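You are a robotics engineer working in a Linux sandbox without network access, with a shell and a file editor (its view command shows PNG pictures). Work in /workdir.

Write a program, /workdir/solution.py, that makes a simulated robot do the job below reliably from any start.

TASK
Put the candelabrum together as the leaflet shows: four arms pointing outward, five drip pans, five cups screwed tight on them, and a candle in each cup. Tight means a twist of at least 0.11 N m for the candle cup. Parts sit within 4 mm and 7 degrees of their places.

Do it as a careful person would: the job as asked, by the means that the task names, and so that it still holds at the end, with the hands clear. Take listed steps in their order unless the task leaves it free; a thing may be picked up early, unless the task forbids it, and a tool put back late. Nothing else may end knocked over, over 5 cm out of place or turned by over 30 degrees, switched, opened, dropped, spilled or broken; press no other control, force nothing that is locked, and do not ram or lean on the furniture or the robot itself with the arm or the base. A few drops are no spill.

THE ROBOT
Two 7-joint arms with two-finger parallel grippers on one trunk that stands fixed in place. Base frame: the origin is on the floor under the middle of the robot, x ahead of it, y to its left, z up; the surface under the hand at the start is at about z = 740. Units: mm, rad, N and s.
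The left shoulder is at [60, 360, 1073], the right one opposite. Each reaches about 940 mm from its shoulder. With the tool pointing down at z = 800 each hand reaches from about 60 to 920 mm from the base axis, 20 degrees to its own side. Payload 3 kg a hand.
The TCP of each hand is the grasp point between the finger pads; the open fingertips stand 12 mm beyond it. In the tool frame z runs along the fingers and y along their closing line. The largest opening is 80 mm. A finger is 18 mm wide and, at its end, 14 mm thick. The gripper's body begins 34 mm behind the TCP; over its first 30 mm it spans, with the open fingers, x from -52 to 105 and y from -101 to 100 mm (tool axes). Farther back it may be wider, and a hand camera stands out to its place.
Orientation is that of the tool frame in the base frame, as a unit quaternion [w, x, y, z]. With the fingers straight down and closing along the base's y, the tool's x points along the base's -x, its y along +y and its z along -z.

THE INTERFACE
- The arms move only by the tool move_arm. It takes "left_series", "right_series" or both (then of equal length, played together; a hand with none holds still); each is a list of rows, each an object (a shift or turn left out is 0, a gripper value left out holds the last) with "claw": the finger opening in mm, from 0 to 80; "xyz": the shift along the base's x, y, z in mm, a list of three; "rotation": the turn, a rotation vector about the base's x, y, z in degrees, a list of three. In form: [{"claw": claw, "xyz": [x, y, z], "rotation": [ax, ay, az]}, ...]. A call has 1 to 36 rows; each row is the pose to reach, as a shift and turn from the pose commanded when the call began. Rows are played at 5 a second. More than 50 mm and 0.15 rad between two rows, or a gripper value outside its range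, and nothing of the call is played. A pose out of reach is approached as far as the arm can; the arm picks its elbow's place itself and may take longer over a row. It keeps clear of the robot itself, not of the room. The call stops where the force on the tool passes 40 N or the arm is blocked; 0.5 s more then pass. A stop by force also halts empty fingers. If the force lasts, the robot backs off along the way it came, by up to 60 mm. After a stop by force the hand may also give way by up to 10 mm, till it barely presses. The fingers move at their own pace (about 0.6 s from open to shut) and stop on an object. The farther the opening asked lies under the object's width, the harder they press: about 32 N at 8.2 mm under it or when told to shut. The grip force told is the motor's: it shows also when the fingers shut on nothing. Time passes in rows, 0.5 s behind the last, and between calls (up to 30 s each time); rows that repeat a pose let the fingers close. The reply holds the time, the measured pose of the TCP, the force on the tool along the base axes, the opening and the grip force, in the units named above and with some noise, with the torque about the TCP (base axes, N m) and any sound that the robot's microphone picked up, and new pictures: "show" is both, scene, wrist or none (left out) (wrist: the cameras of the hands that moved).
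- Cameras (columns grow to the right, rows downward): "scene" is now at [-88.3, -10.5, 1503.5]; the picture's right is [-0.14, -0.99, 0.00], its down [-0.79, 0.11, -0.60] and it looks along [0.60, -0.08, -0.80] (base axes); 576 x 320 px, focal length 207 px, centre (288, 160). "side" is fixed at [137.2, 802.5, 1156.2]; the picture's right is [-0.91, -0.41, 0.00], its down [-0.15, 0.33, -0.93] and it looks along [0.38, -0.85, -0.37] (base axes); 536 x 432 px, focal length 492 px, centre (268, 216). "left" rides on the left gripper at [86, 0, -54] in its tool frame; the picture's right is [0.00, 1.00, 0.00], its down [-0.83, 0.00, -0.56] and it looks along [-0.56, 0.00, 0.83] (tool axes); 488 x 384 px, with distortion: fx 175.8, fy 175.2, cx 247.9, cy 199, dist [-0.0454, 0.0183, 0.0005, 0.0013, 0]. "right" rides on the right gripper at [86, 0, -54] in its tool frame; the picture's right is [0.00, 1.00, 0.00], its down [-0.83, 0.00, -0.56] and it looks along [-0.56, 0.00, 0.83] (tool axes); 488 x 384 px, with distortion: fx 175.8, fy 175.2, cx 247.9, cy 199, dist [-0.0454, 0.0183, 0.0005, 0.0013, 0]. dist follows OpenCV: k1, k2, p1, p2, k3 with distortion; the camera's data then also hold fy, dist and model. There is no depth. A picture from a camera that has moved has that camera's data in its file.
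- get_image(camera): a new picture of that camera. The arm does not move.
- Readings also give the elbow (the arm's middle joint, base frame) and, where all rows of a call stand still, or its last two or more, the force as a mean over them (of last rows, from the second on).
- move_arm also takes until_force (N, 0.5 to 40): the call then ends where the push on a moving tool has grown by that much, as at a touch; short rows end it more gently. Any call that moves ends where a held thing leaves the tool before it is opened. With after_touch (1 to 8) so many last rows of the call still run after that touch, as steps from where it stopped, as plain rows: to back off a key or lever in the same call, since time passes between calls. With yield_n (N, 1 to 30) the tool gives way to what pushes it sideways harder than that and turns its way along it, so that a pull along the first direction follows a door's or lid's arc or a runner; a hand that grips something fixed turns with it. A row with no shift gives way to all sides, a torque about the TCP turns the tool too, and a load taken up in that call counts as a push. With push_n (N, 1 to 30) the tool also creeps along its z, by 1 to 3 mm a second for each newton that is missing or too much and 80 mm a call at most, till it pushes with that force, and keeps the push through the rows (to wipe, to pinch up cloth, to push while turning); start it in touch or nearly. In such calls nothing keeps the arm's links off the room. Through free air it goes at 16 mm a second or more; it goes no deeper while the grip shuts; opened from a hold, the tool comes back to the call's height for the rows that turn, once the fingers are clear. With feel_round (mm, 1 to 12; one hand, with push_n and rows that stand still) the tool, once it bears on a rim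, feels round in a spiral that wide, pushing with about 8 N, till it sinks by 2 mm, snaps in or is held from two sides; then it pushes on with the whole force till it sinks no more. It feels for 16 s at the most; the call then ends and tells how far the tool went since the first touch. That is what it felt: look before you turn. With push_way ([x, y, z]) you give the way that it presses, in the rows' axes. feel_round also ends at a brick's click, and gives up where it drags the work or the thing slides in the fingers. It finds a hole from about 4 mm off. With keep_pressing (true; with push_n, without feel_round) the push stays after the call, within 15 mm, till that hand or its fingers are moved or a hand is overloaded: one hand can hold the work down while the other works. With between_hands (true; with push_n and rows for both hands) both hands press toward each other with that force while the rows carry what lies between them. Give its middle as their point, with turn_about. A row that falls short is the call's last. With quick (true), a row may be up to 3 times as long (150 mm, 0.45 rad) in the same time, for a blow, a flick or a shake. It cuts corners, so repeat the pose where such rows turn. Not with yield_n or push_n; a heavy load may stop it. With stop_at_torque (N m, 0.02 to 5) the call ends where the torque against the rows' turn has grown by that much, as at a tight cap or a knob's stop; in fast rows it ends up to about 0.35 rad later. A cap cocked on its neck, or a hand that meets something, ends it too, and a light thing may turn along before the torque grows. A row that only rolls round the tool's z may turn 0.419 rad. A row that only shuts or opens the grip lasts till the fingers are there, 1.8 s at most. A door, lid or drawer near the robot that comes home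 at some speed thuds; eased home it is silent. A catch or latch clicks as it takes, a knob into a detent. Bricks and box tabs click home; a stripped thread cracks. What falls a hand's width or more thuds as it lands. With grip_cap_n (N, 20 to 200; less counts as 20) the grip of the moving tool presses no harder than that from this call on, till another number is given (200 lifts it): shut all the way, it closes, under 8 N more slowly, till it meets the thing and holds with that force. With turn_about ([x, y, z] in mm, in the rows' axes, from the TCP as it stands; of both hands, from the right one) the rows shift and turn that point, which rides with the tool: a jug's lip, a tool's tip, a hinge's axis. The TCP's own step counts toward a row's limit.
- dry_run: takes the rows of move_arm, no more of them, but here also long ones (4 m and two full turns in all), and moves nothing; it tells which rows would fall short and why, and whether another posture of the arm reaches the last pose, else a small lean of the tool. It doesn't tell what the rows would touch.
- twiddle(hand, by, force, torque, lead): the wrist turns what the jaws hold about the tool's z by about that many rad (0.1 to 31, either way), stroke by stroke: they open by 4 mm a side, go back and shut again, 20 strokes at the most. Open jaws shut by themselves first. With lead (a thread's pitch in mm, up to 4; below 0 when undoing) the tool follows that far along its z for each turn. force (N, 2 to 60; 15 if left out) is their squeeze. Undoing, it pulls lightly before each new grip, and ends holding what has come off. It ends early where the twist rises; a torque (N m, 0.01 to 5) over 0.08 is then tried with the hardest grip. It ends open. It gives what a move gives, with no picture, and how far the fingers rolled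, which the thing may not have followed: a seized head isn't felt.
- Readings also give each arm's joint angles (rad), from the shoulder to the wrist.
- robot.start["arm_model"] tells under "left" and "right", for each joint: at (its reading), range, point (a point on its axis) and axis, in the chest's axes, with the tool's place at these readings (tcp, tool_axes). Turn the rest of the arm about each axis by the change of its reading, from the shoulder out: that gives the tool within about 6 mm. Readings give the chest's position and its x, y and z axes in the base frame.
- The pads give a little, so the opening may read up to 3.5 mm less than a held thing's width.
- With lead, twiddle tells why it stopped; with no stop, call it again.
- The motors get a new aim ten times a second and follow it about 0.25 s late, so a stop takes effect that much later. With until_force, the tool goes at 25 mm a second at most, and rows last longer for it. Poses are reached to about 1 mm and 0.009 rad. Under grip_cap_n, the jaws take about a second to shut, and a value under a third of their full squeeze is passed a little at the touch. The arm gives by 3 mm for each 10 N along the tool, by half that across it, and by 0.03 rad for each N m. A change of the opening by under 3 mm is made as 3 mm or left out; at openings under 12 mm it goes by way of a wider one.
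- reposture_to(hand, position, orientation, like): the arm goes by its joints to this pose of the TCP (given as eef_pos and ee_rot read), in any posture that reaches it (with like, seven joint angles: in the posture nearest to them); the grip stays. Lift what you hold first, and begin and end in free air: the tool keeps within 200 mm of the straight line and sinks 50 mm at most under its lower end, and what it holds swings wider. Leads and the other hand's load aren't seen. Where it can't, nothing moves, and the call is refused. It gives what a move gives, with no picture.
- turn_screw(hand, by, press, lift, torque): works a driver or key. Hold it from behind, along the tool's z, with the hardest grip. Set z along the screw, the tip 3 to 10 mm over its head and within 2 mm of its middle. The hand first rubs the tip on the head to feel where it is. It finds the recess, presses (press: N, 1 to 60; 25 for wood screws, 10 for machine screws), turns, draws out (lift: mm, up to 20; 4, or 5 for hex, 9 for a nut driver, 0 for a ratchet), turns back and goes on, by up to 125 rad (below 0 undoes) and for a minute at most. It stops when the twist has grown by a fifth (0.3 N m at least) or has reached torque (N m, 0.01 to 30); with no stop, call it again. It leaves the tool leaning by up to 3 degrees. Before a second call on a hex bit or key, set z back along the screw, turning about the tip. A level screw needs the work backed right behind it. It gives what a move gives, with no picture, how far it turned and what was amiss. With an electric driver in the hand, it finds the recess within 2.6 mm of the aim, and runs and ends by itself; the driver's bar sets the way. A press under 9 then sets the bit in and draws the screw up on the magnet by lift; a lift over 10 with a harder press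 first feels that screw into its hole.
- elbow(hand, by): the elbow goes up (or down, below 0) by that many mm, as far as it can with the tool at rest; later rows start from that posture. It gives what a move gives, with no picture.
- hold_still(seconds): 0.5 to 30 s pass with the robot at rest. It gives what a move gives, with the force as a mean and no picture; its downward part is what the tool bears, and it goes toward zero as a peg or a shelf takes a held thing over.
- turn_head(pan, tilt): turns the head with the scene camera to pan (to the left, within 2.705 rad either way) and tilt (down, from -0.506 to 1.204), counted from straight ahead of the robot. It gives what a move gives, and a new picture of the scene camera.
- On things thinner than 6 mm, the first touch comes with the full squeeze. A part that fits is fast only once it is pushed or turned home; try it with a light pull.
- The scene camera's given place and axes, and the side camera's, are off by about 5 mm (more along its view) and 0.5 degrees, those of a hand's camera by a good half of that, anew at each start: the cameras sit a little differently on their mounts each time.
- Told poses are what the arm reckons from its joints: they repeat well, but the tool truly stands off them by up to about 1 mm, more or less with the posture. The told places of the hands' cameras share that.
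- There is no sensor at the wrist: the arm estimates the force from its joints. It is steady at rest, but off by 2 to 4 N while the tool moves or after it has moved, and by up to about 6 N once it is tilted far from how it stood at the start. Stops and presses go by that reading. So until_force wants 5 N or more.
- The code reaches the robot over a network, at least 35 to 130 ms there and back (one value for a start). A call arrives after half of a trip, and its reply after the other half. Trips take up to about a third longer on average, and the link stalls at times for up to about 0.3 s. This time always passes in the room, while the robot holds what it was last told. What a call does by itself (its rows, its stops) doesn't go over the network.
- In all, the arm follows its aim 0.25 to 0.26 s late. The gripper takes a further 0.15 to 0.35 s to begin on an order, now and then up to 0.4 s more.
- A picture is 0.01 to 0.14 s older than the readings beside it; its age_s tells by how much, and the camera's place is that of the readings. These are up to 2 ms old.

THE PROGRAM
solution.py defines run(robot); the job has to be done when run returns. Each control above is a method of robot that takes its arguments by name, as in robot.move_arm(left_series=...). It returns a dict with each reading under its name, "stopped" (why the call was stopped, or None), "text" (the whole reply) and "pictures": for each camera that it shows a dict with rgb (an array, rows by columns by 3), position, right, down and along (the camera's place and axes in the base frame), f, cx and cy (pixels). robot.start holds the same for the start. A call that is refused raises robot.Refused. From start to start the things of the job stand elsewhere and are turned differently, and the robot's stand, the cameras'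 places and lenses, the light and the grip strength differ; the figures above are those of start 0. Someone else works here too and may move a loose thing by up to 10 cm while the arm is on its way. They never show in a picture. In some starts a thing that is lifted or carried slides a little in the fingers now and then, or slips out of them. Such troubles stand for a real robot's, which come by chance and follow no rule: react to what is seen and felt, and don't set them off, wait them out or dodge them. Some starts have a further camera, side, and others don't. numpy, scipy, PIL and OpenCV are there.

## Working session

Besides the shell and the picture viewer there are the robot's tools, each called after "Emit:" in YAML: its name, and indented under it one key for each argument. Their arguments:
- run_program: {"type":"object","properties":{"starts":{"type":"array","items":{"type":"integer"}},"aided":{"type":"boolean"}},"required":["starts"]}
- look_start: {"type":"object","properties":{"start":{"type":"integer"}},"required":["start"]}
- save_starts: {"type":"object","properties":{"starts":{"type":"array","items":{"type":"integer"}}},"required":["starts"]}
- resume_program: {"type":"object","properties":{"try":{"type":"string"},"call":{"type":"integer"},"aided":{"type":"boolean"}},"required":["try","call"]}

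Start 0 reads:
time_s: 0.0
left_eef_pos: [508.2, 179.1, 1082.6]
left_ee_rot: [0.0, 0.0, 1.0, 0.0]
left_wrist_force: [0.0, 0.0, 0.0]
left_wrist_torque: [0.0, 0.0, 0.0]
left_finger_gap: 79.9
left_grasp_force: 0.1
left_joint angles: [0.278, -0.201, 0.101, 2.265, 0.023, 1.077, 0.365]
left_elbow: [75.0, 346.8, 1399.1]
right_eef_pos: [588.3, -251.8, 1023.5]
right_ee_rot: [0.0, 0.0, 1.0, 0.0]
right_wrist_force: [0.0, 0.0, 0.0]
right_wrist_torque: [0.0, 0.0, 0.0]
right_finger_gap: 79.9
right_grasp_force: 0.1
right_joint angles: [0.12, 0.028, 0.082, 2.164, -0.003, 0.951, 0.204]
right_elbow: [149.1, -342.1, 1386.9]
chest position: [0.2, 0.1, 1073.0]
chest axes: [[1.0, -0.0002, 0.0], [0.0002, 1.0, 0.0], [0.0, 0.0, 1.0]]
head pan, tilt: [-0.138, 0.923]
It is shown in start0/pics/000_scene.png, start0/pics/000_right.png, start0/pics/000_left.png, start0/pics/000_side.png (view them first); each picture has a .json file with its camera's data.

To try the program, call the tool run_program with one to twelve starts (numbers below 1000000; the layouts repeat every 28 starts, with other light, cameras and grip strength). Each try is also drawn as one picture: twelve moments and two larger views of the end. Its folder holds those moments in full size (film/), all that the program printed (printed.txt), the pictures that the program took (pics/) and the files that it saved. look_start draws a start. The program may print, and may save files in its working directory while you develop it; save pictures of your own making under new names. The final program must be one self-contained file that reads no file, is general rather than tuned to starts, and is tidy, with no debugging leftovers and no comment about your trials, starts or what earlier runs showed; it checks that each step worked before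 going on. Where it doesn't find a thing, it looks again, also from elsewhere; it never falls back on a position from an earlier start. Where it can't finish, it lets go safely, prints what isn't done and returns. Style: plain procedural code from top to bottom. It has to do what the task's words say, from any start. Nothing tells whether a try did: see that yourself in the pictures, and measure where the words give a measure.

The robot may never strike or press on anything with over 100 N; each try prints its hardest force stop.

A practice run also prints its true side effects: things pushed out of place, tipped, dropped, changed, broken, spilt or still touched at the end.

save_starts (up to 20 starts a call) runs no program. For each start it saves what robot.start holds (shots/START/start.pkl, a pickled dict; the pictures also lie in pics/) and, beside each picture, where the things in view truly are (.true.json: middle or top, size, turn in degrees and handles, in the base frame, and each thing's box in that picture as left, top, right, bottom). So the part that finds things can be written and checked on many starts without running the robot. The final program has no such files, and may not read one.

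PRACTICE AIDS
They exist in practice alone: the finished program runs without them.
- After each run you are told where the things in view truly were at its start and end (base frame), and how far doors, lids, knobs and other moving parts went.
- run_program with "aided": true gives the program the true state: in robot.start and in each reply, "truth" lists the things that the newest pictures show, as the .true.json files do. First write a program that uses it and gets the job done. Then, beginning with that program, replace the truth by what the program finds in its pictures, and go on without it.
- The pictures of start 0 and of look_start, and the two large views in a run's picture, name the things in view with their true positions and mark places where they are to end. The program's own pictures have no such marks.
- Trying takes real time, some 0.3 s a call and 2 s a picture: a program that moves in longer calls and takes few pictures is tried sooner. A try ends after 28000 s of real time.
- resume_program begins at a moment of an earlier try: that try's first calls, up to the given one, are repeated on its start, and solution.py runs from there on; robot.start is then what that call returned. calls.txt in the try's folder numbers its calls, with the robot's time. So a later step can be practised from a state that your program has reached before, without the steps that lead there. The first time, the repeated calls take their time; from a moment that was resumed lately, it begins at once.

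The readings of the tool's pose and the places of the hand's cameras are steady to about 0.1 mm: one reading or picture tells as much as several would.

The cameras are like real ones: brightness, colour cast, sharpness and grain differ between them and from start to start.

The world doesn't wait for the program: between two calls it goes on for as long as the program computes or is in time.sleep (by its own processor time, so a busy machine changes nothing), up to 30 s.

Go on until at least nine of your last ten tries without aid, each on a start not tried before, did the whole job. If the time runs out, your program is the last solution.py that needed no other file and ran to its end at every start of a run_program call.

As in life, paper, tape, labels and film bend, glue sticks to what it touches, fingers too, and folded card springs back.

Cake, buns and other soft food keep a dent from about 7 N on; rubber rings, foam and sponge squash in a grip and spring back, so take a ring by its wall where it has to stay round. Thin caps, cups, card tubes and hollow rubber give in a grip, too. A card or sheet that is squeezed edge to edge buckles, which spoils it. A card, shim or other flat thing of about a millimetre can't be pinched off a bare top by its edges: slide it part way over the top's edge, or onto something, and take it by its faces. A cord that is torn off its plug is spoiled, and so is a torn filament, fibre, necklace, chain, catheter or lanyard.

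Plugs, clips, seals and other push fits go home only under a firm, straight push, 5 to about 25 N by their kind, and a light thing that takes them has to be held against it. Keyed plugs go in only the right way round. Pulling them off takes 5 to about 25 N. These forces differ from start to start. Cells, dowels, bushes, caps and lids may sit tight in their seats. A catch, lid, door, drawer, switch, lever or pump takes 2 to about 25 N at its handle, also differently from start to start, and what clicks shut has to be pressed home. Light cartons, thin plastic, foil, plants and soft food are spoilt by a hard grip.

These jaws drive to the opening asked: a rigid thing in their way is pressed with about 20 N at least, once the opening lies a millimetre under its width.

```bash
cd /workdir && ls -laR . | head -50 && cat start0/pics/*.json | head -150; nproc; free -g; python3 -V
```

```text
.:
total 16
drwxr-xr-x  4 agent agent 4096 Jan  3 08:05 .
drwxr-xr-x 22 root  root  4096 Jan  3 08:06 ..
drwxr-xr-x  2 agent agent 4096 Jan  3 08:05 pics
drwxr-xr-x  3 agent agent 4096 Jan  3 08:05 start0

./pics:
total 8
drwxr-xr-x 2 agent agent 4096 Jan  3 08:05 .
drwxr-xr-x 4 agent agent 4096 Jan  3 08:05 ..

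./start0:
total 12
drwxr-xr-x 3 agent agent 4096 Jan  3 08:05 .
drwxr-xr-x 4 agent agent 4096 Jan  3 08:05 ..
drwxr-xr-x 2 agent agent 4096 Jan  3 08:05 pics

./start0/pics:
total 1052
drwxr-xr-x 2 agent agent   4096 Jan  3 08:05 .
drwxr-xr-x 3 agent agent   4096 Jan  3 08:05 ..
-rw-r--r-- 1 agent agent    270 Jan  1  1970 000_left.json
-rw-r--r-- 1 agent agent 251325 Jan  1  1970 000_left.png
-rw-r--r-- 1 agent agent    273 Jan  1  1970 000_right.json
-rw-r--r-- 1 agent agent 220409 Jan  1  1970 000_right.png
-rw-r--r-- 1 agent agent    196 Jan  1  1970 000_scene.json
-rw-r--r-- 1 agent agent 245811 Jan  1  1970 000_scene.png
-rw-r--r-- 1 agent agent    196 Jan  1  1970 000_side.json
-rw-r--r-- 1 agent agent 327510 Jan  1  1970 000_side.png
{"position": [421.0, 178.6, 1136.7], "right": [0.0007, 1.0, -0.0016], "down": [0.8271, 0.0003, 0.562], "along": [0.562, -0.0018, -0.8271], "f": 175.8, "cx": 247.9, "cy": 199.0, "fy": 175.2, "dist": [-0.0454, 0.0183, 0.0005, 0.0013, 0], "model": "radial", "age_s": 0.023}{"position": [502.6, -250.6, 1078.3], "right": [0.0004, 1.0, -0.0016], "down": [0.8273, 0.0006, 0.5617], "along": [0.5617, -0.0015, -0.8274], "f": 175.8, "cx": 247.9, "cy": 199.0, "fy": 175.2, "dist": [-0.0454, 0.0183, 0.0005, 0.0013, 0], "model": "radial", "age_s": 0.018}{"position": [-88.3, -10.5, 1503.5], "right": [-0.1379, -0.9905, 0.0], "down": [-0.7895, 0.1099, -0.6038], "along": [0.598, -0.0832, -0.7972], "f": 206.8, "cx": 288.0, "cy": 160.0, "age_s": 0.014}{"position": [137.2, 802.5, 1156.2], "right": [-0.9117, -0.4109, 0.0], "down": [-0.1509, 0.3348, -0.9301], "along": [0.3822, -0.848, -0.3673], "f": 491.6, "cx": 268.0, "cy": 216.0, "age_s": 0.061}2
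               total        used        free      shared  buff/cache   available
Mem:               3           0           3           0           0           3
Swap:              0           0           0
Python 3.13.15
```

View /workdir/start0/pics/000_scene.png

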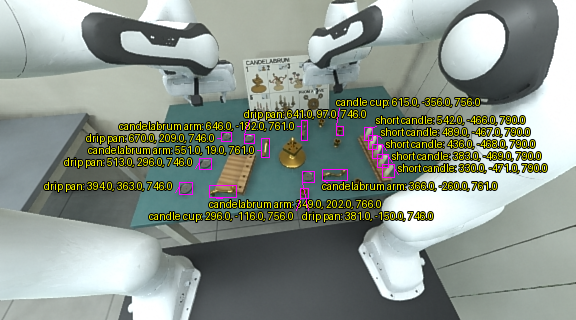

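View /workdir/start0/pics/000_side.png

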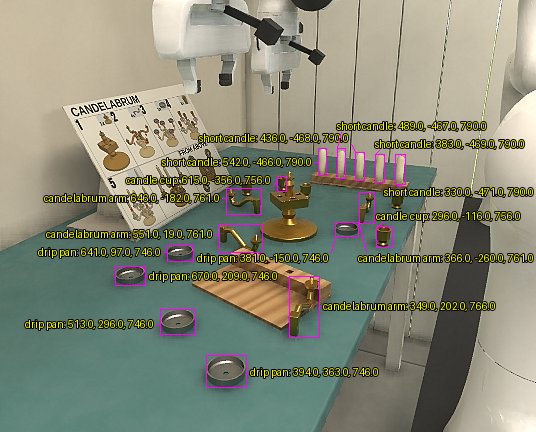

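View /workdir/start0/pics/000_left.png

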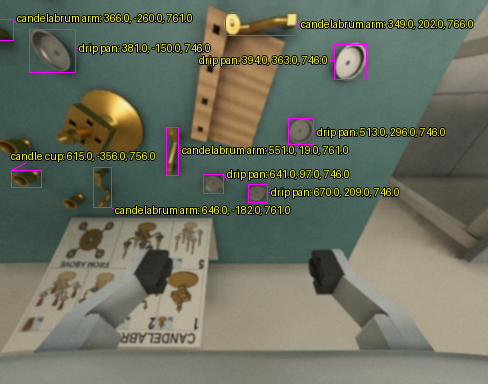

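View /workdir/start0/pics/000_right.png

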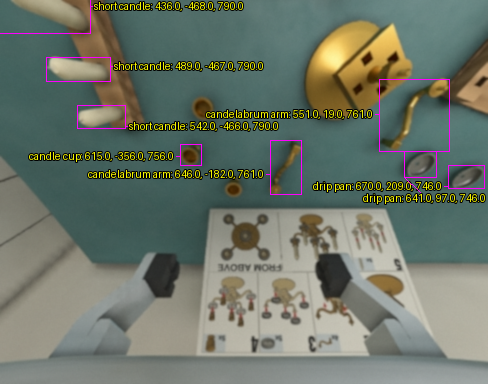

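Emit:
save_starts:
  starts: [0,1,2,3,4,5,6,7,8,9,10,11,12,13,14,15,16,17,18,19]

```text
shots/0: start.pkl, pics/000_scene.true.json, pics/000_right.true.json, pics/000_left.true.json, pics/000_side.true.json
shots/1: start.pkl, pics/000_scene.true.json, pics/000_right.true.json, pics/000_left.true.json, pics/000_side.true.json
shots/2: start.pkl, pics/000_scene.true.json, pics/000_right.true.json, pics/000_left.true.json, pics/000_side.true.json
shots/3: start.pkl, pics/000_scene.true.json, pics/000_right.true.json, pics/000_left.true.json, pics/000_side.true.json
shots/4: start.pkl, pics/000_scene.true.json, pics/000_right.true.json, pics/000_left.true.json, pics/000_side.true.json
shots/5: start.pkl, pics/000_scene.true.json, pics/000_right.true.json, pics/000_left.true.json, pics/000_side.true.json
shots/6: start.pkl, pics/000_scene.true.json, pics/000_right.true.json, pics/000_left.true.json, pics/000_side.true.json
shots/7: start.pkl, pics/000_scene.true.json, pics/000_right.true.json, pics/000_left.true.json, pics/000_side.true.json
shots/8: start.pkl, pics/000_scene.true.json, pics/000_right.true.json, pics/000_left.true.json, pics/000_side.true.json
shots/9: start.pkl, pics/000_scene.true.json, pics/000_right.true.json, pics/000_left.true.json, pics/000_side.true.json
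shots/10: start.pkl, pics/000_scene.true.json, pics/000_right.true.json, pics/000_left.true.json, pics/000_side.true.json
shots/11: start.pkl, pics/000_scene.true.json, pics/000_right.true.json, pics/000_left.true.json, pics/000_side.true.json
shots/12: start.pkl, pics/000_scene.true.json, pics/000_right.true.json, pics/000_left.true.json, pics/000_side.true.json
shots/13: start.pkl, pics/000_scene.true.json, pics/000_right.true.json, pics/000_left.true.json, pics/000_side.true.json
shots/14: start.pkl, pics/000_scene.true.json, pics/000_right.true.json, pics/000_left.true.json, pics/000_side.true.json
shots/15: start.pkl, pics/000_scene.true.json, pics/000_right.true.json, pics/000_left.true.json, pics/000_side.true.json
shots/16: start.pkl, pics/000_scene.true.json, pics/000_right.true.json, pics/000_left.true.json, pics/000_side.true.json
shots/17: start.pkl, pics/000_scene.true.json, pics/000_right.true.json, pics/000_left.true.json, pics/000_side.true.json
shots/18: start.pkl, pics/000_scene.true.json, pics/000_right.true.json, pics/000_left.true.json, pics/000_side.true.json
shots/19: start.pkl, pics/000_scene.true.json, pics/000_right.true.json, pics/000_left.true.json, pics/000_side.true.json
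```

```bash
cd /workdir && ls -R shots | head -40; cat shots/0/pics/*scene*.true.json; python3 -c "import cv2,scipy,numpy;print(cv2.__version__,scipy.__version__,numpy.__version__)"; pip list 2>/dev/null
```

```text
shots:
0
1
10
11
12
13
14
15
16
17
18
19
2
3
4
5
6
7
8
9

shots/0:
pics
start.pkl

shots/0/pics:
000_left.json
000_left.png
000_left.true.json
000_right.json
000_right.png
000_right.true.json
000_scene.json
000_scene.png
000_scene.true.json
000_side.json
000_side.png
000_side.true.json

{"time_s": 0.0, "things": [{"name": "candelabrum arm", "centre": [551.0, 19.0, 761.0], "size": [106.0, 22.0, 46.0], "yaw": 164.0, "tilt": 2, "foot_top_z": [736.0, 786.0], "box": [261, 138, 269, 157]}, {"name": "candelabrum arm", "centre": [646.0, -182.0, 761.0], "size": [106.0, 22.0, 46.0], "yaw": -19.0, "tilt": 2, "foot_top_z": [736.0, 786.0], "box": [301, 120, 307, 140]}, {"name": "candelabrum arm", "centre": [349.0, 202.0, 766.0], "size": [106.0, 22.0, 46.0], "yaw": -86.0, "tilt": 3, "foot_top_z": [740.0, 792.0], "box": [209, 185, 236, 197]}, {"name": "candelabrum arm", "centre": [366.0, -260.0, 761.0], "size": [106.0, 22.0, 46.0], "yaw": -87.0, "tilt": 2, "foot_top_z": [736.0, 786.0], "box": [322, 169, 347, 180]}, {"name": "drip pan", "centre": [670.0, 209.0, 746.0], "size": [50.0, 48.0, 12.0], "yaw": 144.0, "tilt": 0, "foot_top_z": [740.0, 752.0], "box": [221, 132, 231, 141]}, {"name": "short candle", "centre": [330.0, -471.0, 790.0], "size": [20.0, 20.0, 90.0], "yaw": -89.0, "tilt": 0, "foot_top_z": [745.0, 835.0], "box": [382, 164, 394, 177]}, {"name": "drip pan", "centre": [394.0, 363.0, 746.0], "size": [50.0, 48.0, 12.0], "yaw": -18.0, "tilt": 0, "foot_top_z": [740.0, 752.0], "box": [179, 182, 192, 194]}, {"name": "short candle", "centre": [383.0, -469.0, 790.0], "size":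 [20.0, 20.0, 90.0], "yaw": -89.0, "tilt": 0, "foot_top_z": [745.0, 835.0], "box": [377, 154, 388, 167]}, {"name": "drip pan", "centre": [381.0, -150.0, 746.0], "size": [50.0, 48.0, 12.0], "yaw": 98.0, "tilt": 0, "foot_top_z": [740.0, 752.0], "box": [302, 171, 314, 182]}, {"name": "short candle", "centre": [436.0, -468.0, 790.0], "size": [20.0, 20.0, 90.0], "yaw": -89.0, "tilt": 0, "foot_top_z": [745.0, 835.0], "box": [372, 144, 382, 158]}, {"name": "drip pan", "centre": [513.0, 296.0, 746.0], "size": [50.0, 48.0, 12.0], "yaw": 72.0, "tilt": 0, "foot_top_z": [740.0, 752.0], "box": [199, 158, 211, 169]}, {"name": "short candle", "centre": [489.0, -467.0, 790.0], "size": [20.0, 20.0, 90.0], "yaw": -89.0, "tilt": 0, "foot_top_z": [745.0, 835.0], "box": [368, 135, 377, 149]}, {"name": "drip pan", "centre": [641.0, 97.0, 746.0], "size": [50.0, 48.0, 12.0], "yaw": 6.0, "tilt": 0, "foot_top_z": [740.0, 752.0], "box": [244, 134, 254, 143]}, {"name": "short candle", "centre": [542.0, -466.0, 790.0], "size": [20.0, 20.0, 90.0], "yaw": -89.0, "tilt": 0, "foot_top_z": [745.0, 835.0], "box": [364, 127, 372, 140]}, {"name": "candle cup", "centre": [296.0, -116.0, 756.0], "size": [29.0, 28.0, 32.0], "yaw": -146.0, "tilt": 0, "foot_top_z": [740.0, 772.0], "box": [300, 188, 308, 198]}, {"name": "candle cup", "centre": [615.0, -356.0, 756.0], "size": [29.0, 28.0, 32.0], "yaw": 118.0, "tilt": 0, "foot_top_z": [740.0, 772.0], "box": [336, 126, 343, 135]}]}4.12.0 1.16.1 2.3.5
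```

Emit:
save_starts:
  starts: [20,21,22,23,24,25,26,27]

```text
shots/20: start.pkl, pics/000_scene.true.json, pics/000_right.true.json, pics/000_left.true.json, pics/000_side.true.json
shots/21: start.pkl, pics/000_scene.true.json, pics/000_right.true.json, pics/000_left.true.json, pics/000_side.true.json
shots/22: start.pkl, pics/000_scene.true.json, pics/000_right.true.json, pics/000_left.true.json, pics/000_side.true.json
shots/23: start.pkl, pics/000_scene.true.json, pics/000_right.true.json, pics/000_left.true.json, pics/000_side.true.json
shots/24: start.pkl, pics/000_scene.true.json, pics/000_right.true.json, pics/000_left.true.json, pics/000_side.true.json
shots/25: start.pkl, pics/000_scene.true.json, pics/000_right.true.json, pics/000_left.true.json, pics/000_side.true.json
shots/26: start.pkl, pics/000_scene.true.json, pics/000_right.true.json, pics/000_left.true.json, pics/000_side.true.json
shots/27: start.pkl, pics/000_scene.true.json, pics/000_right.true.json, pics/000_left.true.json, pics/000_side.true.json
```

```bash
cd /workdir && mkdir -p dev view && cat > dev/a.py <<'E'
import pickle,json,glob,numpy as np,cv2
d=pickle.load(open('shots/0/start.pkl','rb'))
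for k,v in d.items():
    if k=='pictures':
        for c,p in v.items(): print(c,{a:(b if a!='rgb' else b.shape) for a,b in p.items()})
    else: print(k,repr(v))
for s in range(20):
    T={}
    for f in glob.glob(f'shots/{s}/pics/*.true.json'):
        j=json.load(open(f))
        for t in j['things']:
            T[(t['name'],tuple(t.get('centre',t.get('top',[]))))]=t
    print(s)
    for k in sorted(T):
        t=T[k]; 
        if s<4: print('  ',{a:b for a,b in t.items() if a!='box'})
E
python3 dev/a.py
```

```text
stopped None
text 'time_s: 0.0\nleft_eef_pos: [508.2, 179.1, 1082.6]\nleft_ee_rot: [0.0, 0.0, 1.0, 0.0]\nleft_wrist_force: [0.0, 0.0, 0.0]\nleft_wrist_torque: [0.0, 0.0, 0.0]\nleft_finger_gap: 79.9\nleft_grasp_force: 0.1\nleft_joint angles: [0.278, -0.201, 0.101, 2.265, 0.023, 1.077, 0.365]\nleft_elbow: [75.0, 346.8, 1399.1]\nright_eef_pos: [588.3, -251.8, 1023.5]\nright_ee_rot: [0.0, 0.0, 1.0, 0.0]\nright_wrist_force: [0.0, 0.0, 0.0]\nright_wrist_torque: [0.0, 0.0, 0.0]\nright_finger_gap: 79.9\nright_grasp_force: 0.1\nright_joint angles: [0.12, 0.028, 0.082, 2.164, -0.003, 0.951, 0.204]\nright_elbow: [149.1, -342.1, 1386.9]\nchest position: [0.2, 0.1, 1073.0]\nchest axes: [[1.0, -0.0002, 0.0], [0.0002, 1.0, 0.0], [0.0, 0.0, 1.0]]\nhead pan, tilt: [-0.138, 0.923]'
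time_s 0.0
left_eef_pos [508.2, 179.1, 1082.6]
left_ee_rot [0.0, 0.0, 1.0, 0.0]
left_wrist_force [0.0, 0.0, 0.0]
left_wrist_torque [0.0, 0.0, 0.0]
left_finger_gap 79.9
left_grasp_force 0.1
left_joint angles [0.278, -0.201, 0.101, 2.265, 0.023, 1.077, 0.365]
left_elbow [75.0, 346.8, 1399.1]
right_eef_pos [588.3, -251.8, 1023.5]
right_ee_rot [0.0, 0.0, 1.0, 0.0]
right_wrist_force [0.0, 0.0, 0.0]
right_wrist_torque [0.0, 0.0, 0.0]
right_finger_gap 79.9
right_grasp_force 0.1
right_joint angles [0.12, 0.028, 0.082, 2.164, -0.003, 0.951, 0.204]
right_elbow [149.1, -342.1, 1386.9]
chest position [0.2, 0.1, 1073.0]
chest axes [[1.0, -0.0002, 0.0], [0.0002, 1.0, 0.0], [0.0, 0.0, 1.0]]
head pan, tilt [-0.138, 0.923]
scene {'position': array([ -88.3,  -10.5, 1503.5]), 'right': array([-0.1379, -0.9905,  0.    ]), 'down': array([-0.7895,  0.1099, -0.6038]), 'along': array([ 0.598 , -0.0832, -0.7972]), 'f': 206.8, 'cx': 288.0, 'cy': 160.0, 'age_s': 0.014, 'rgb': (320, 576, 3)}
right {'position': array([ 502.6, -250.6, 1078.3]), 'right': array([ 4.0e-04,  1.0e+00, -1.6e-03]), 'down': array([8.273e-01, 6.000e-04, 5.617e-01]), 'along': array([ 0.5617, -0.0015, -0.8274]), 'f': 175.8, 'cx': 247.9, 'cy': 199.0, 'fy': 175.2, 'dist': array([-0.0454,  0.0183,  0.0005,  0.0013,  0.    ]), 'model': 'radial', 'age_s': 0.018, 'rgb': (384, 488, 3)}
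left {'position': array([ 421. ,  178.6, 1136.7]), 'right': array([ 7.0e-04,  1.0e+00, -1.6e-03]), 'down': array([8.271e-01, 3.000e-04, 5.620e-01]), 'along': array([ 0.562 , -0.0018, -0.8271]), 'f': 175.8, 'cx': 247.9, 'cy': 199.0, 'fy': 175.2, 'dist': array([-0.0454,  0.0183,  0.0005,  0.0013,  0.    ]), 'model': 'radial', 'age_s': 0.023, 'rgb': (384, 488, 3)}
side {'position': array([ 137.2,  802.5, 1156.2]), 'right': array([-0.9117, -0.4109,  0.    ]), 'down': array([-0.1509,  0.3348, -0.9301]), 'along': array([ 0.3822, -0.848 , -0.3673]), 'f': 491.6, 'cx': 268.0, 'cy': 216.0, 'age_s': 0.061, 'rgb': (432, 536, 3)}
arm_model {'left': {'at': [0.27698, -0.20089, 0.1014, 2.26474, 0.02304, 1.07687, 0.36565], 'range': [[-2.86234, 2.86234], [-1.72788, 1.72788], [-2.86234, 2.86234], [0.10472, 3.03687], [-2.86234, 2.86234], [-0.57596, 3.12414], [-3.64774, 2.07694]], 'point': [[60.0, 360.0, 0.0], [60.0, 360.0, 0.0], [-0.6, 377.2, 309.6], [74.4, 347.2, 326.0], [426.0, 210.6, 216.5], [426.0, 210.6, 216.5], [508.2, 179.1, 109.5]], 'axis': [[0.0, 0.0, -1.0], [0.2735, 0.9619, 0.0], [0.1919, -0.0545, -0.9799], [0.3675, 0.9298, 0.0202], [-0.8222, 0.3147, 0.4742], [0.3574, 0.9339, -0.0001], [0.0002, 0.0, 1.0]], 'slides': [False, False, False, False, False, False, False], 'tcp': [508.2, 179.1, 9.5], 'tool_axes': [[-1.0, -0.0001, 0.0002], [-0.0001, 1.0, 0.0], [-0.0002, 0.0, -1.0]]}, 'right': {'at': [0.1199, 0.02758, 0.08273, 2.16351, -0.00279, 0.9512, 0.20403], 'range': [[-2.86234, 2.86234], [-1.72788, 1.72788], [-2.86234, 2.86234], [0.10472, 3.03687], [-2.86234, 2.86234], [-0.57596, 3.12414], [-3.64774, 2.07694]], 'point': [[60.0, -360.0, 0.0], [60.0, -360.0, 0.0], [68.6, -359.0, 315.9], [149.4, -342.4, 313.6], [502.4, -269.5, 157.6], [502.4, -269.5, 157.6], [588.5, -251.7, 50.5]], 'axis':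 [[0.0, 0.0, 1.0], [-0.1197, 0.9928, 0.0], [0.0273, 0.0033, 0.9996], [-0.2012, 0.9795, 0.0023], [0.7969, 0.165, -0.5812], [-0.2028, 0.9792, 0.0], [-0.0006, -0.0001, -1.0]], 'slides': [False, False, False, False, False, False, False], 'tcp': [588.5, -251.7, -49.5], 'tool_axes': [[-1.0, -0.0001, 0.0006], [-0.0001, 1.0, -0.0001], [-0.0006, -0.0001, -1.0]]}}
0
   {'name': 'candelabrum arm', 'centre': [349.0, 202.0, 766.0], 'size': [106.0, 22.0, 46.0], 'yaw': -86.0, 'tilt': 3, 'foot_top_z': [740.0, 792.0]}
   {'name': 'candelabrum arm', 'centre': [366.0, -260.0, 761.0], 'size': [106.0, 22.0, 46.0], 'yaw': -87.0, 'tilt': 2, 'foot_top_z': [736.0, 786.0]}
   {'name': 'candelabrum arm', 'centre': [551.0, 19.0, 761.0], 'size': [106.0, 22.0, 46.0], 'yaw': 164.0, 'tilt': 2, 'foot_top_z': [736.0, 786.0]}
   {'name': 'candelabrum arm', 'centre': [646.0, -182.0, 761.0], 'size': [106.0, 22.0, 46.0], 'yaw': -19.0, 'tilt': 2, 'foot_top_z': [736.0, 786.0]}
   {'name': 'candle cup', 'centre': [296.0, -116.0, 756.0], 'size': [29.0, 28.0, 32.0], 'yaw': -146.0, 'tilt': 0, 'foot_top_z': [740.0, 772.0]}
   {'name': 'candle cup', 'centre': [615.0, -356.0, 756.0], 'size': [29.0, 28.0, 32.0], 'yaw': 118.0, 'tilt': 0, 'foot_top_z': [740.0, 772.0]}
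   {'name': 'drip pan', 'centre': [381.0, -150.0, 746.0], 'size': [50.0, 48.0, 12.0], 'yaw': 98.0, 'tilt': 0, 'foot_top_z': [740.0, 752.0]}
   {'name': 'drip pan', 'centre': [394.0, 363.0, 746.0], 'size': [50.0, 48.0, 12.0], 'yaw': -18.0, 'tilt': 0, 'foot_top_z': [740.0, 752.0]}
   {'name': 'drip pan', 'centre': [513.0, 296.0, 746.0], 'size': [50.0, 48.0, 12.0], 'yaw': 72.0, 'tilt': 0, 'foot_top_z': [740.0, 752.0]}
   {'name': 'drip pan', 'centre': [641.0, 97.0, 746.0], 'size': [50.0, 48.0, 12.0], 'yaw': 6.0, 'tilt': 0, 'foot_top_z': [740.0, 752.0]}
   {'name': 'drip pan', 'centre': [670.0, 209.0, 746.0], 'size': [50.0, 48.0, 12.0], 'yaw': 144.0, 'tilt': 0, 'foot_top_z': [740.0, 752.0]}
   {'name': 'short candle', 'centre': [330.0, -471.0, 790.0], 'size': [20.0, 20.0, 90.0], 'yaw': -89.0, 'tilt': 0, 'foot_top_z': [745.0, 835.0]}
   {'name': 'short candle', 'centre': [383.0, -469.0, 790.0], 'size': [20.0, 20.0, 90.0], 'yaw': -89.0, 'tilt': 0, 'foot_top_z': [745.0, 835.0]}
   {'name': 'short candle', 'centre': [436.0, -468.0, 790.0], 'size': [20.0, 20.0, 90.0], 'yaw': -89.0, 'tilt': 0, 'foot_top_z': [745.0, 835.0]}
   {'name': 'short candle', 'centre': [489.0, -467.0, 790.0], 'size': [20.0, 20.0, 90.0], 'yaw': -89.0, 'tilt': 0, 'foot_top_z': [745.0, 835.0]}
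   {'name': 'short candle', 'centre': [542.0, -466.0, 790.0], 'size': [20.0, 20.0, 90.0], 'yaw': -89.0, 'tilt': 0, 'foot_top_z': [745.0, 835.0]}
1
   {'name': 'candelabrum arm', 'centre': [420.0, -278.0, 761.0], 'size': [106.0, 22.0, 46.0], 'yaw': -44.0, 'tilt': 2, 'foot_top_z': [736.0, 786.0]}
   {'name': 'candelabrum arm', 'centre': [436.0, 140.0, 761.0], 'size': [106.0, 22.0, 46.0], 'yaw': 21.0, 'tilt': 2, 'foot_top_z': [736.0, 786.0]}
   {'name': 'candelabrum arm', 'centre': [570.0, -315.0, 761.0], 'size': [106.0, 22.0, 46.0], 'yaw': 18.0, 'tilt': 2, 'foot_top_z': [736.0, 786.0]}
   {'name': 'candelabrum arm', 'centre': [764.0, -107.0, 761.0], 'size': [106.0, 22.0, 46.0], 'yaw': 141.0, 'tilt': 2, 'foot_top_z': [736.0, 786.0]}
   {'name': 'candle cup', 'centre': [488.0, -165.0, 756.0], 'size': [29.0, 28.0, 32.0], 'yaw': 34.0, 'tilt': 0, 'foot_top_z': [740.0, 772.0]}
   {'name': 'candle cup', 'centre': [607.0, -630.0, 756.0], 'size': [29.0, 28.0, 32.0], 'yaw': 55.0, 'tilt': 0, 'foot_top_z': [740.0, 772.0]}
   {'name': 'drip pan', 'centre': [471.0, -98.0, 746.0], 'size': [50.0, 48.0, 12.0], 'yaw': 170.0, 'tilt': 0, 'foot_top_z': [740.0, 752.0]}
   {'name': 'drip pan', 'centre': [510.0, 260.0, 746.0], 'size': [50.0, 48.0, 12.0], 'yaw': 61.0, 'tilt': 0, 'foot_top_z': [740.0, 752.0]}
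   {'name': 'drip pan', 'centre': [690.0, 302.0, 746.0], 'size': [50.0, 48.0, 12.0], 'yaw': -136.0, 'tilt': 0, 'foot_top_z': [740.0, 752.0]}
   {'name': 'drip pan', 'centre': [698.0, 192.0, 746.0], 'size': [50.0, 48.0, 12.0], 'yaw': -106.0, 'tilt': 0, 'foot_top_z': [740.0, 752.0]}
   {'name': 'drip pan', 'centre': [791.0, 92.0, 746.0], 'size': [50.0, 48.0, 12.0], 'yaw': 88.0, 'tilt': 0, 'foot_top_z': [740.0, 752.0]}
   {'name': 'short candle', 'centre': [479.0, -502.0, 790.0], 'size': [20.0, 20.0, 90.0], 'yaw': -86.0, 'tilt': 0, 'foot_top_z': [745.0, 835.0]}
   {'name': 'short candle', 'centre': [531.0, -498.0, 790.0], 'size': [20.0, 20.0, 90.0], 'yaw': -86.0, 'tilt': 0, 'foot_top_z': [745.0, 835.0]}
   {'name': 'short candle', 'centre': [584.0, -495.0, 790.0], 'size': [20.0, 20.0, 90.0], 'yaw': -86.0, 'tilt': 0, 'foot_top_z': [745.0, 835.0]}
   {'name': 'short candle', 'centre': [637.0, -491.0, 790.0], 'size': [20.0, 20.0, 90.0], 'yaw': -86.0, 'tilt': 0, 'foot_top_z': [745.0, 835.0]}
   {'name': 'short candle', 'centre': [690.0, -487.0, 790.0], 'size': [20.0, 20.0, 90.0], 'yaw': -86.0, 'tilt': 0, 'foot_top_z': [745.0, 835.0]}
2
   {'name': 'candelabrum arm', 'centre': [516.0, 194.0, 766.0], 'size': [106.0, 22.0, 46.0], 'yaw': -80.0, 'tilt': 3, 'foot_top_z': [740.0, 792.0]}
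   {'name': 'candelabrum arm', 'centre': [540.0, -110.0, 761.0], 'size': [106.0, 22.0, 46.0], 'yaw': -96.0, 'tilt': 2, 'foot_top_z': [736.0, 786.0]}
   {'name': 'candelabrum arm', 'centre': [580.0, 154.0, 769.0], 'size': [106.0, 22.0, 46.0], 'yaw': 68.0, 'tilt': 3, 'foot_top_z': [743.0, 795.0]}
   {'name': 'candelabrum arm', 'centre': [791.0, 219.0, 761.0], 'size': [106.0, 22.0, 46.0], 'yaw': 12.0, 'tilt': 2, 'foot_top_z': [736.0, 786.0]}
   {'name': 'candle cup', 'centre': [570.0, -247.0, 756.0], 'size': [29.0, 28.0, 32.0], 'yaw': -20.0, 'tilt': 0, 'foot_top_z': [740.0, 772.0]}
   {'name': 'candle cup', 'centre': [660.0, -280.0, 756.0], 'size': [29.0, 28.0, 32.0], 'yaw': 31.0, 'tilt': 0, 'foot_top_z': [740.0, 772.0]}
   {'name': 'drip pan', 'centre': [445.0, 214.0, 746.0], 'size': [50.0, 48.0, 12.0], 'yaw': -3.0, 'tilt': 0, 'foot_top_z': [740.0, 752.0]}
   {'name': 'drip pan', 'centre': [473.0, -20.0, 746.0], 'size': [50.0, 48.0, 12.0], 'yaw': -140.0, 'tilt': 0, 'foot_top_z': [740.0, 752.0]}
   {'name': 'drip pan', 'centre': [534.0, 354.0, 746.0], 'size': [50.0, 48.0, 12.0], 'yaw': -79.0, 'tilt': 0, 'foot_top_z': [740.0, 752.0]}
   {'name': 'drip pan', 'centre': [779.0, 96.0, 746.0], 'size': [50.0, 48.0, 12.0], 'yaw': 21.0, 'tilt': 0, 'foot_top_z': [740.0, 752.0]}
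   {'name': 'drip pan', 'centre': [868.0, 299.0, 746.0], 'size': [50.0, 48.0, 12.0], 'yaw': 137.0, 'tilt': 0, 'foot_top_z': [740.0, 752.0]}
   {'name': 'short candle', 'centre': [561.0, -497.0, 790.0], 'size': [20.0, 20.0, 90.0], 'yaw': -84.0, 'tilt': 0, 'foot_top_z': [745.0, 835.0]}
   {'name': 'short candle', 'centre': [613.0, -492.0, 790.0], 'size': [20.0, 20.0, 90.0], 'yaw': -84.0, 'tilt': 0, 'foot_top_z': [745.0, 835.0]}
   {'name': 'short candle', 'centre': [666.0, -487.0, 790.0], 'size': [20.0, 20.0, 90.0], 'yaw': -84.0, 'tilt': 0, 'foot_top_z': [745.0, 835.0]}
   {'name': 'short candle', 'centre': [719.0, -482.0, 790.0], 'size': [20.0, 20.0, 90.0], 'yaw': -84.0, 'tilt': 0, 'foot_top_z': [745.0, 835.0]}
   {'name': 'short candle', 'centre': [772.0, -477.0, 790.0], 'size': [20.0, 20.0, 90.0], 'yaw': -84.0, 'tilt': 0, 'foot_top_z': [745.0, 835.0]}
3
   {'name': 'candelabrum arm', 'centre': [355.0, -88.0, 761.0], 'size': [106.0, 22.0, 46.0], 'yaw': 106.0, 'tilt': 2, 'foot_top_z': [736.0, 786.0]}
   {'name': 'candelabrum arm', 'centre': [430.0, -283.0, 761.0], 'size': [106.0, 22.0, 46.0], 'yaw': -122.0, 'tilt': 2, 'foot_top_z': [736.0, 786.0]}
   {'name': 'candelabrum arm', 'centre': [464.0, 262.0, 761.0], 'size': [106.0, 22.0, 46.0], 'yaw': 90.0, 'tilt': 2, 'foot_top_z': [736.0, 786.0]}
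   {'name': 'candelabrum arm', 'centre': [544.0, 322.0, 761.0], 'size': [106.0, 22.0, 46.0], 'yaw': 139.0, 'tilt': 2, 'foot_top_z': [736.0, 786.0]}
   {'name': 'candle cup', 'centre': [579.0, -281.0, 756.0], 'size': [29.0, 28.0, 32.0], 'yaw': 117.0, 'tilt': 0, 'foot_top_z': [740.0, 772.0]}
   {'name': 'candle cup', 'centre': [664.0, -273.0, 756.0], 'size': [29.0, 28.0, 32.0], 'yaw': -171.0, 'tilt': 0, 'foot_top_z': [740.0, 772.0]}
   {'name': 'drip pan', 'centre': [445.0, 9.0, 746.0], 'size': [50.0, 48.0, 12.0], 'yaw': 154.0, 'tilt': 0, 'foot_top_z': [740.0, 752.0]}
   {'name': 'drip pan', 'centre': [595.0, 89.0, 746.0], 'size': [50.0, 48.0, 12.0], 'yaw': 9.0, 'tilt': 0, 'foot_top_z': [740.0, 752.0]}
   {'name': 'drip pan', 'centre': [608.0, 228.0, 746.0], 'size': [50.0, 48.0, 12.0], 'yaw': -17.0, 'tilt': 0, 'foot_top_z': [740.0, 752.0]}
   {'name': 'drip pan', 'centre': [619.0, -209.0, 746.0], 'size': [50.0, 48.0, 12.0], 'yaw': 8.0, 'tilt': 0, 'foot_top_z': [740.0, 752.0]}
   {'name': 'drip pan', 'centre': [635.0, 18.0, 746.0], 'size': [50.0, 48.0, 12.0], 'yaw': -87.0, 'tilt': 0, 'foot_top_z': [740.0, 752.0]}
   {'name': 'short candle', 'centre': [343.0, -475.0, 790.0], 'size': [20.0, 20.0, 90.0], 'yaw': -86.0, 'tilt': 0, 'foot_top_z': [745.0, 835.0]}
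   {'name': 'short candle', 'centre': [396.0, -471.0, 790.0], 'size': [20.0, 20.0, 90.0], 'yaw': -86.0, 'tilt': 0, 'foot_top_z': [745.0, 835.0]}
   {'name': 'short candle', 'centre': [449.0, -468.0, 790.0], 'size': [20.0, 20.0, 90.0], 'yaw': -86.0, 'tilt': 0, 'foot_top_z': [745.0, 835.0]}
   {'name': 'short candle', 'centre': [502.0, -464.0, 790.0], 'size': [20.0, 20.0, 90.0], 'yaw': -86.0, 'tilt': 0, 'foot_top_z': [745.0, 835.0]}
   {'name': 'short candle', 'centre': [555.0, -461.0, 790.0], 'size': [20.0, 20.0, 90.0], 'yaw': -86.0, 'tilt': 0, 'foot_top_z': [745.0, 835.0]}
4
5
6
7
8
9
10
11
12
13
14
15
16
17
18
19
```

```bash
cd /workdir && cat > dev/b.py <<'E'
import pickle,json,glob,numpy as np,cv2,sys
def ld(s): return pickle.load(open(f'shots/{s}/start.pkl','rb'))
d=ld(0)
for c,p in d['pictures'].items():
    cv2.imwrite(f'view/s0_{c}.png',cv2.resize(p['rgb'][:,:,::-1],None,fx=3,fy=3,interpolation=cv2.INTER_CUBIC))
for cam in ['side','scene']:
  for k in range(3):
    ims=[]
    for s in range(k*12,min(28,k*12+12)):
        d=ld(s)
        if cam in d['pictures']:
            im=d['pictures'][cam]['rgb'][:,:,::-1].copy()
        else: im=np.zeros((432,536,3),np.uint8)
        cv2.putText(im,str(s),(5,25),0,1,(0,0,255),2)
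        ims.append(im)
    while len(ims)%3: ims.append(ims[0]*0)
    cv2.imwrite(f'view/m_{cam}{k}.png',np.vstack([np.hstack(ims[i:i+3]) for i in range(0,len(ims),3)]))
E
python3 dev/b.py
```

```text
(no output)
```

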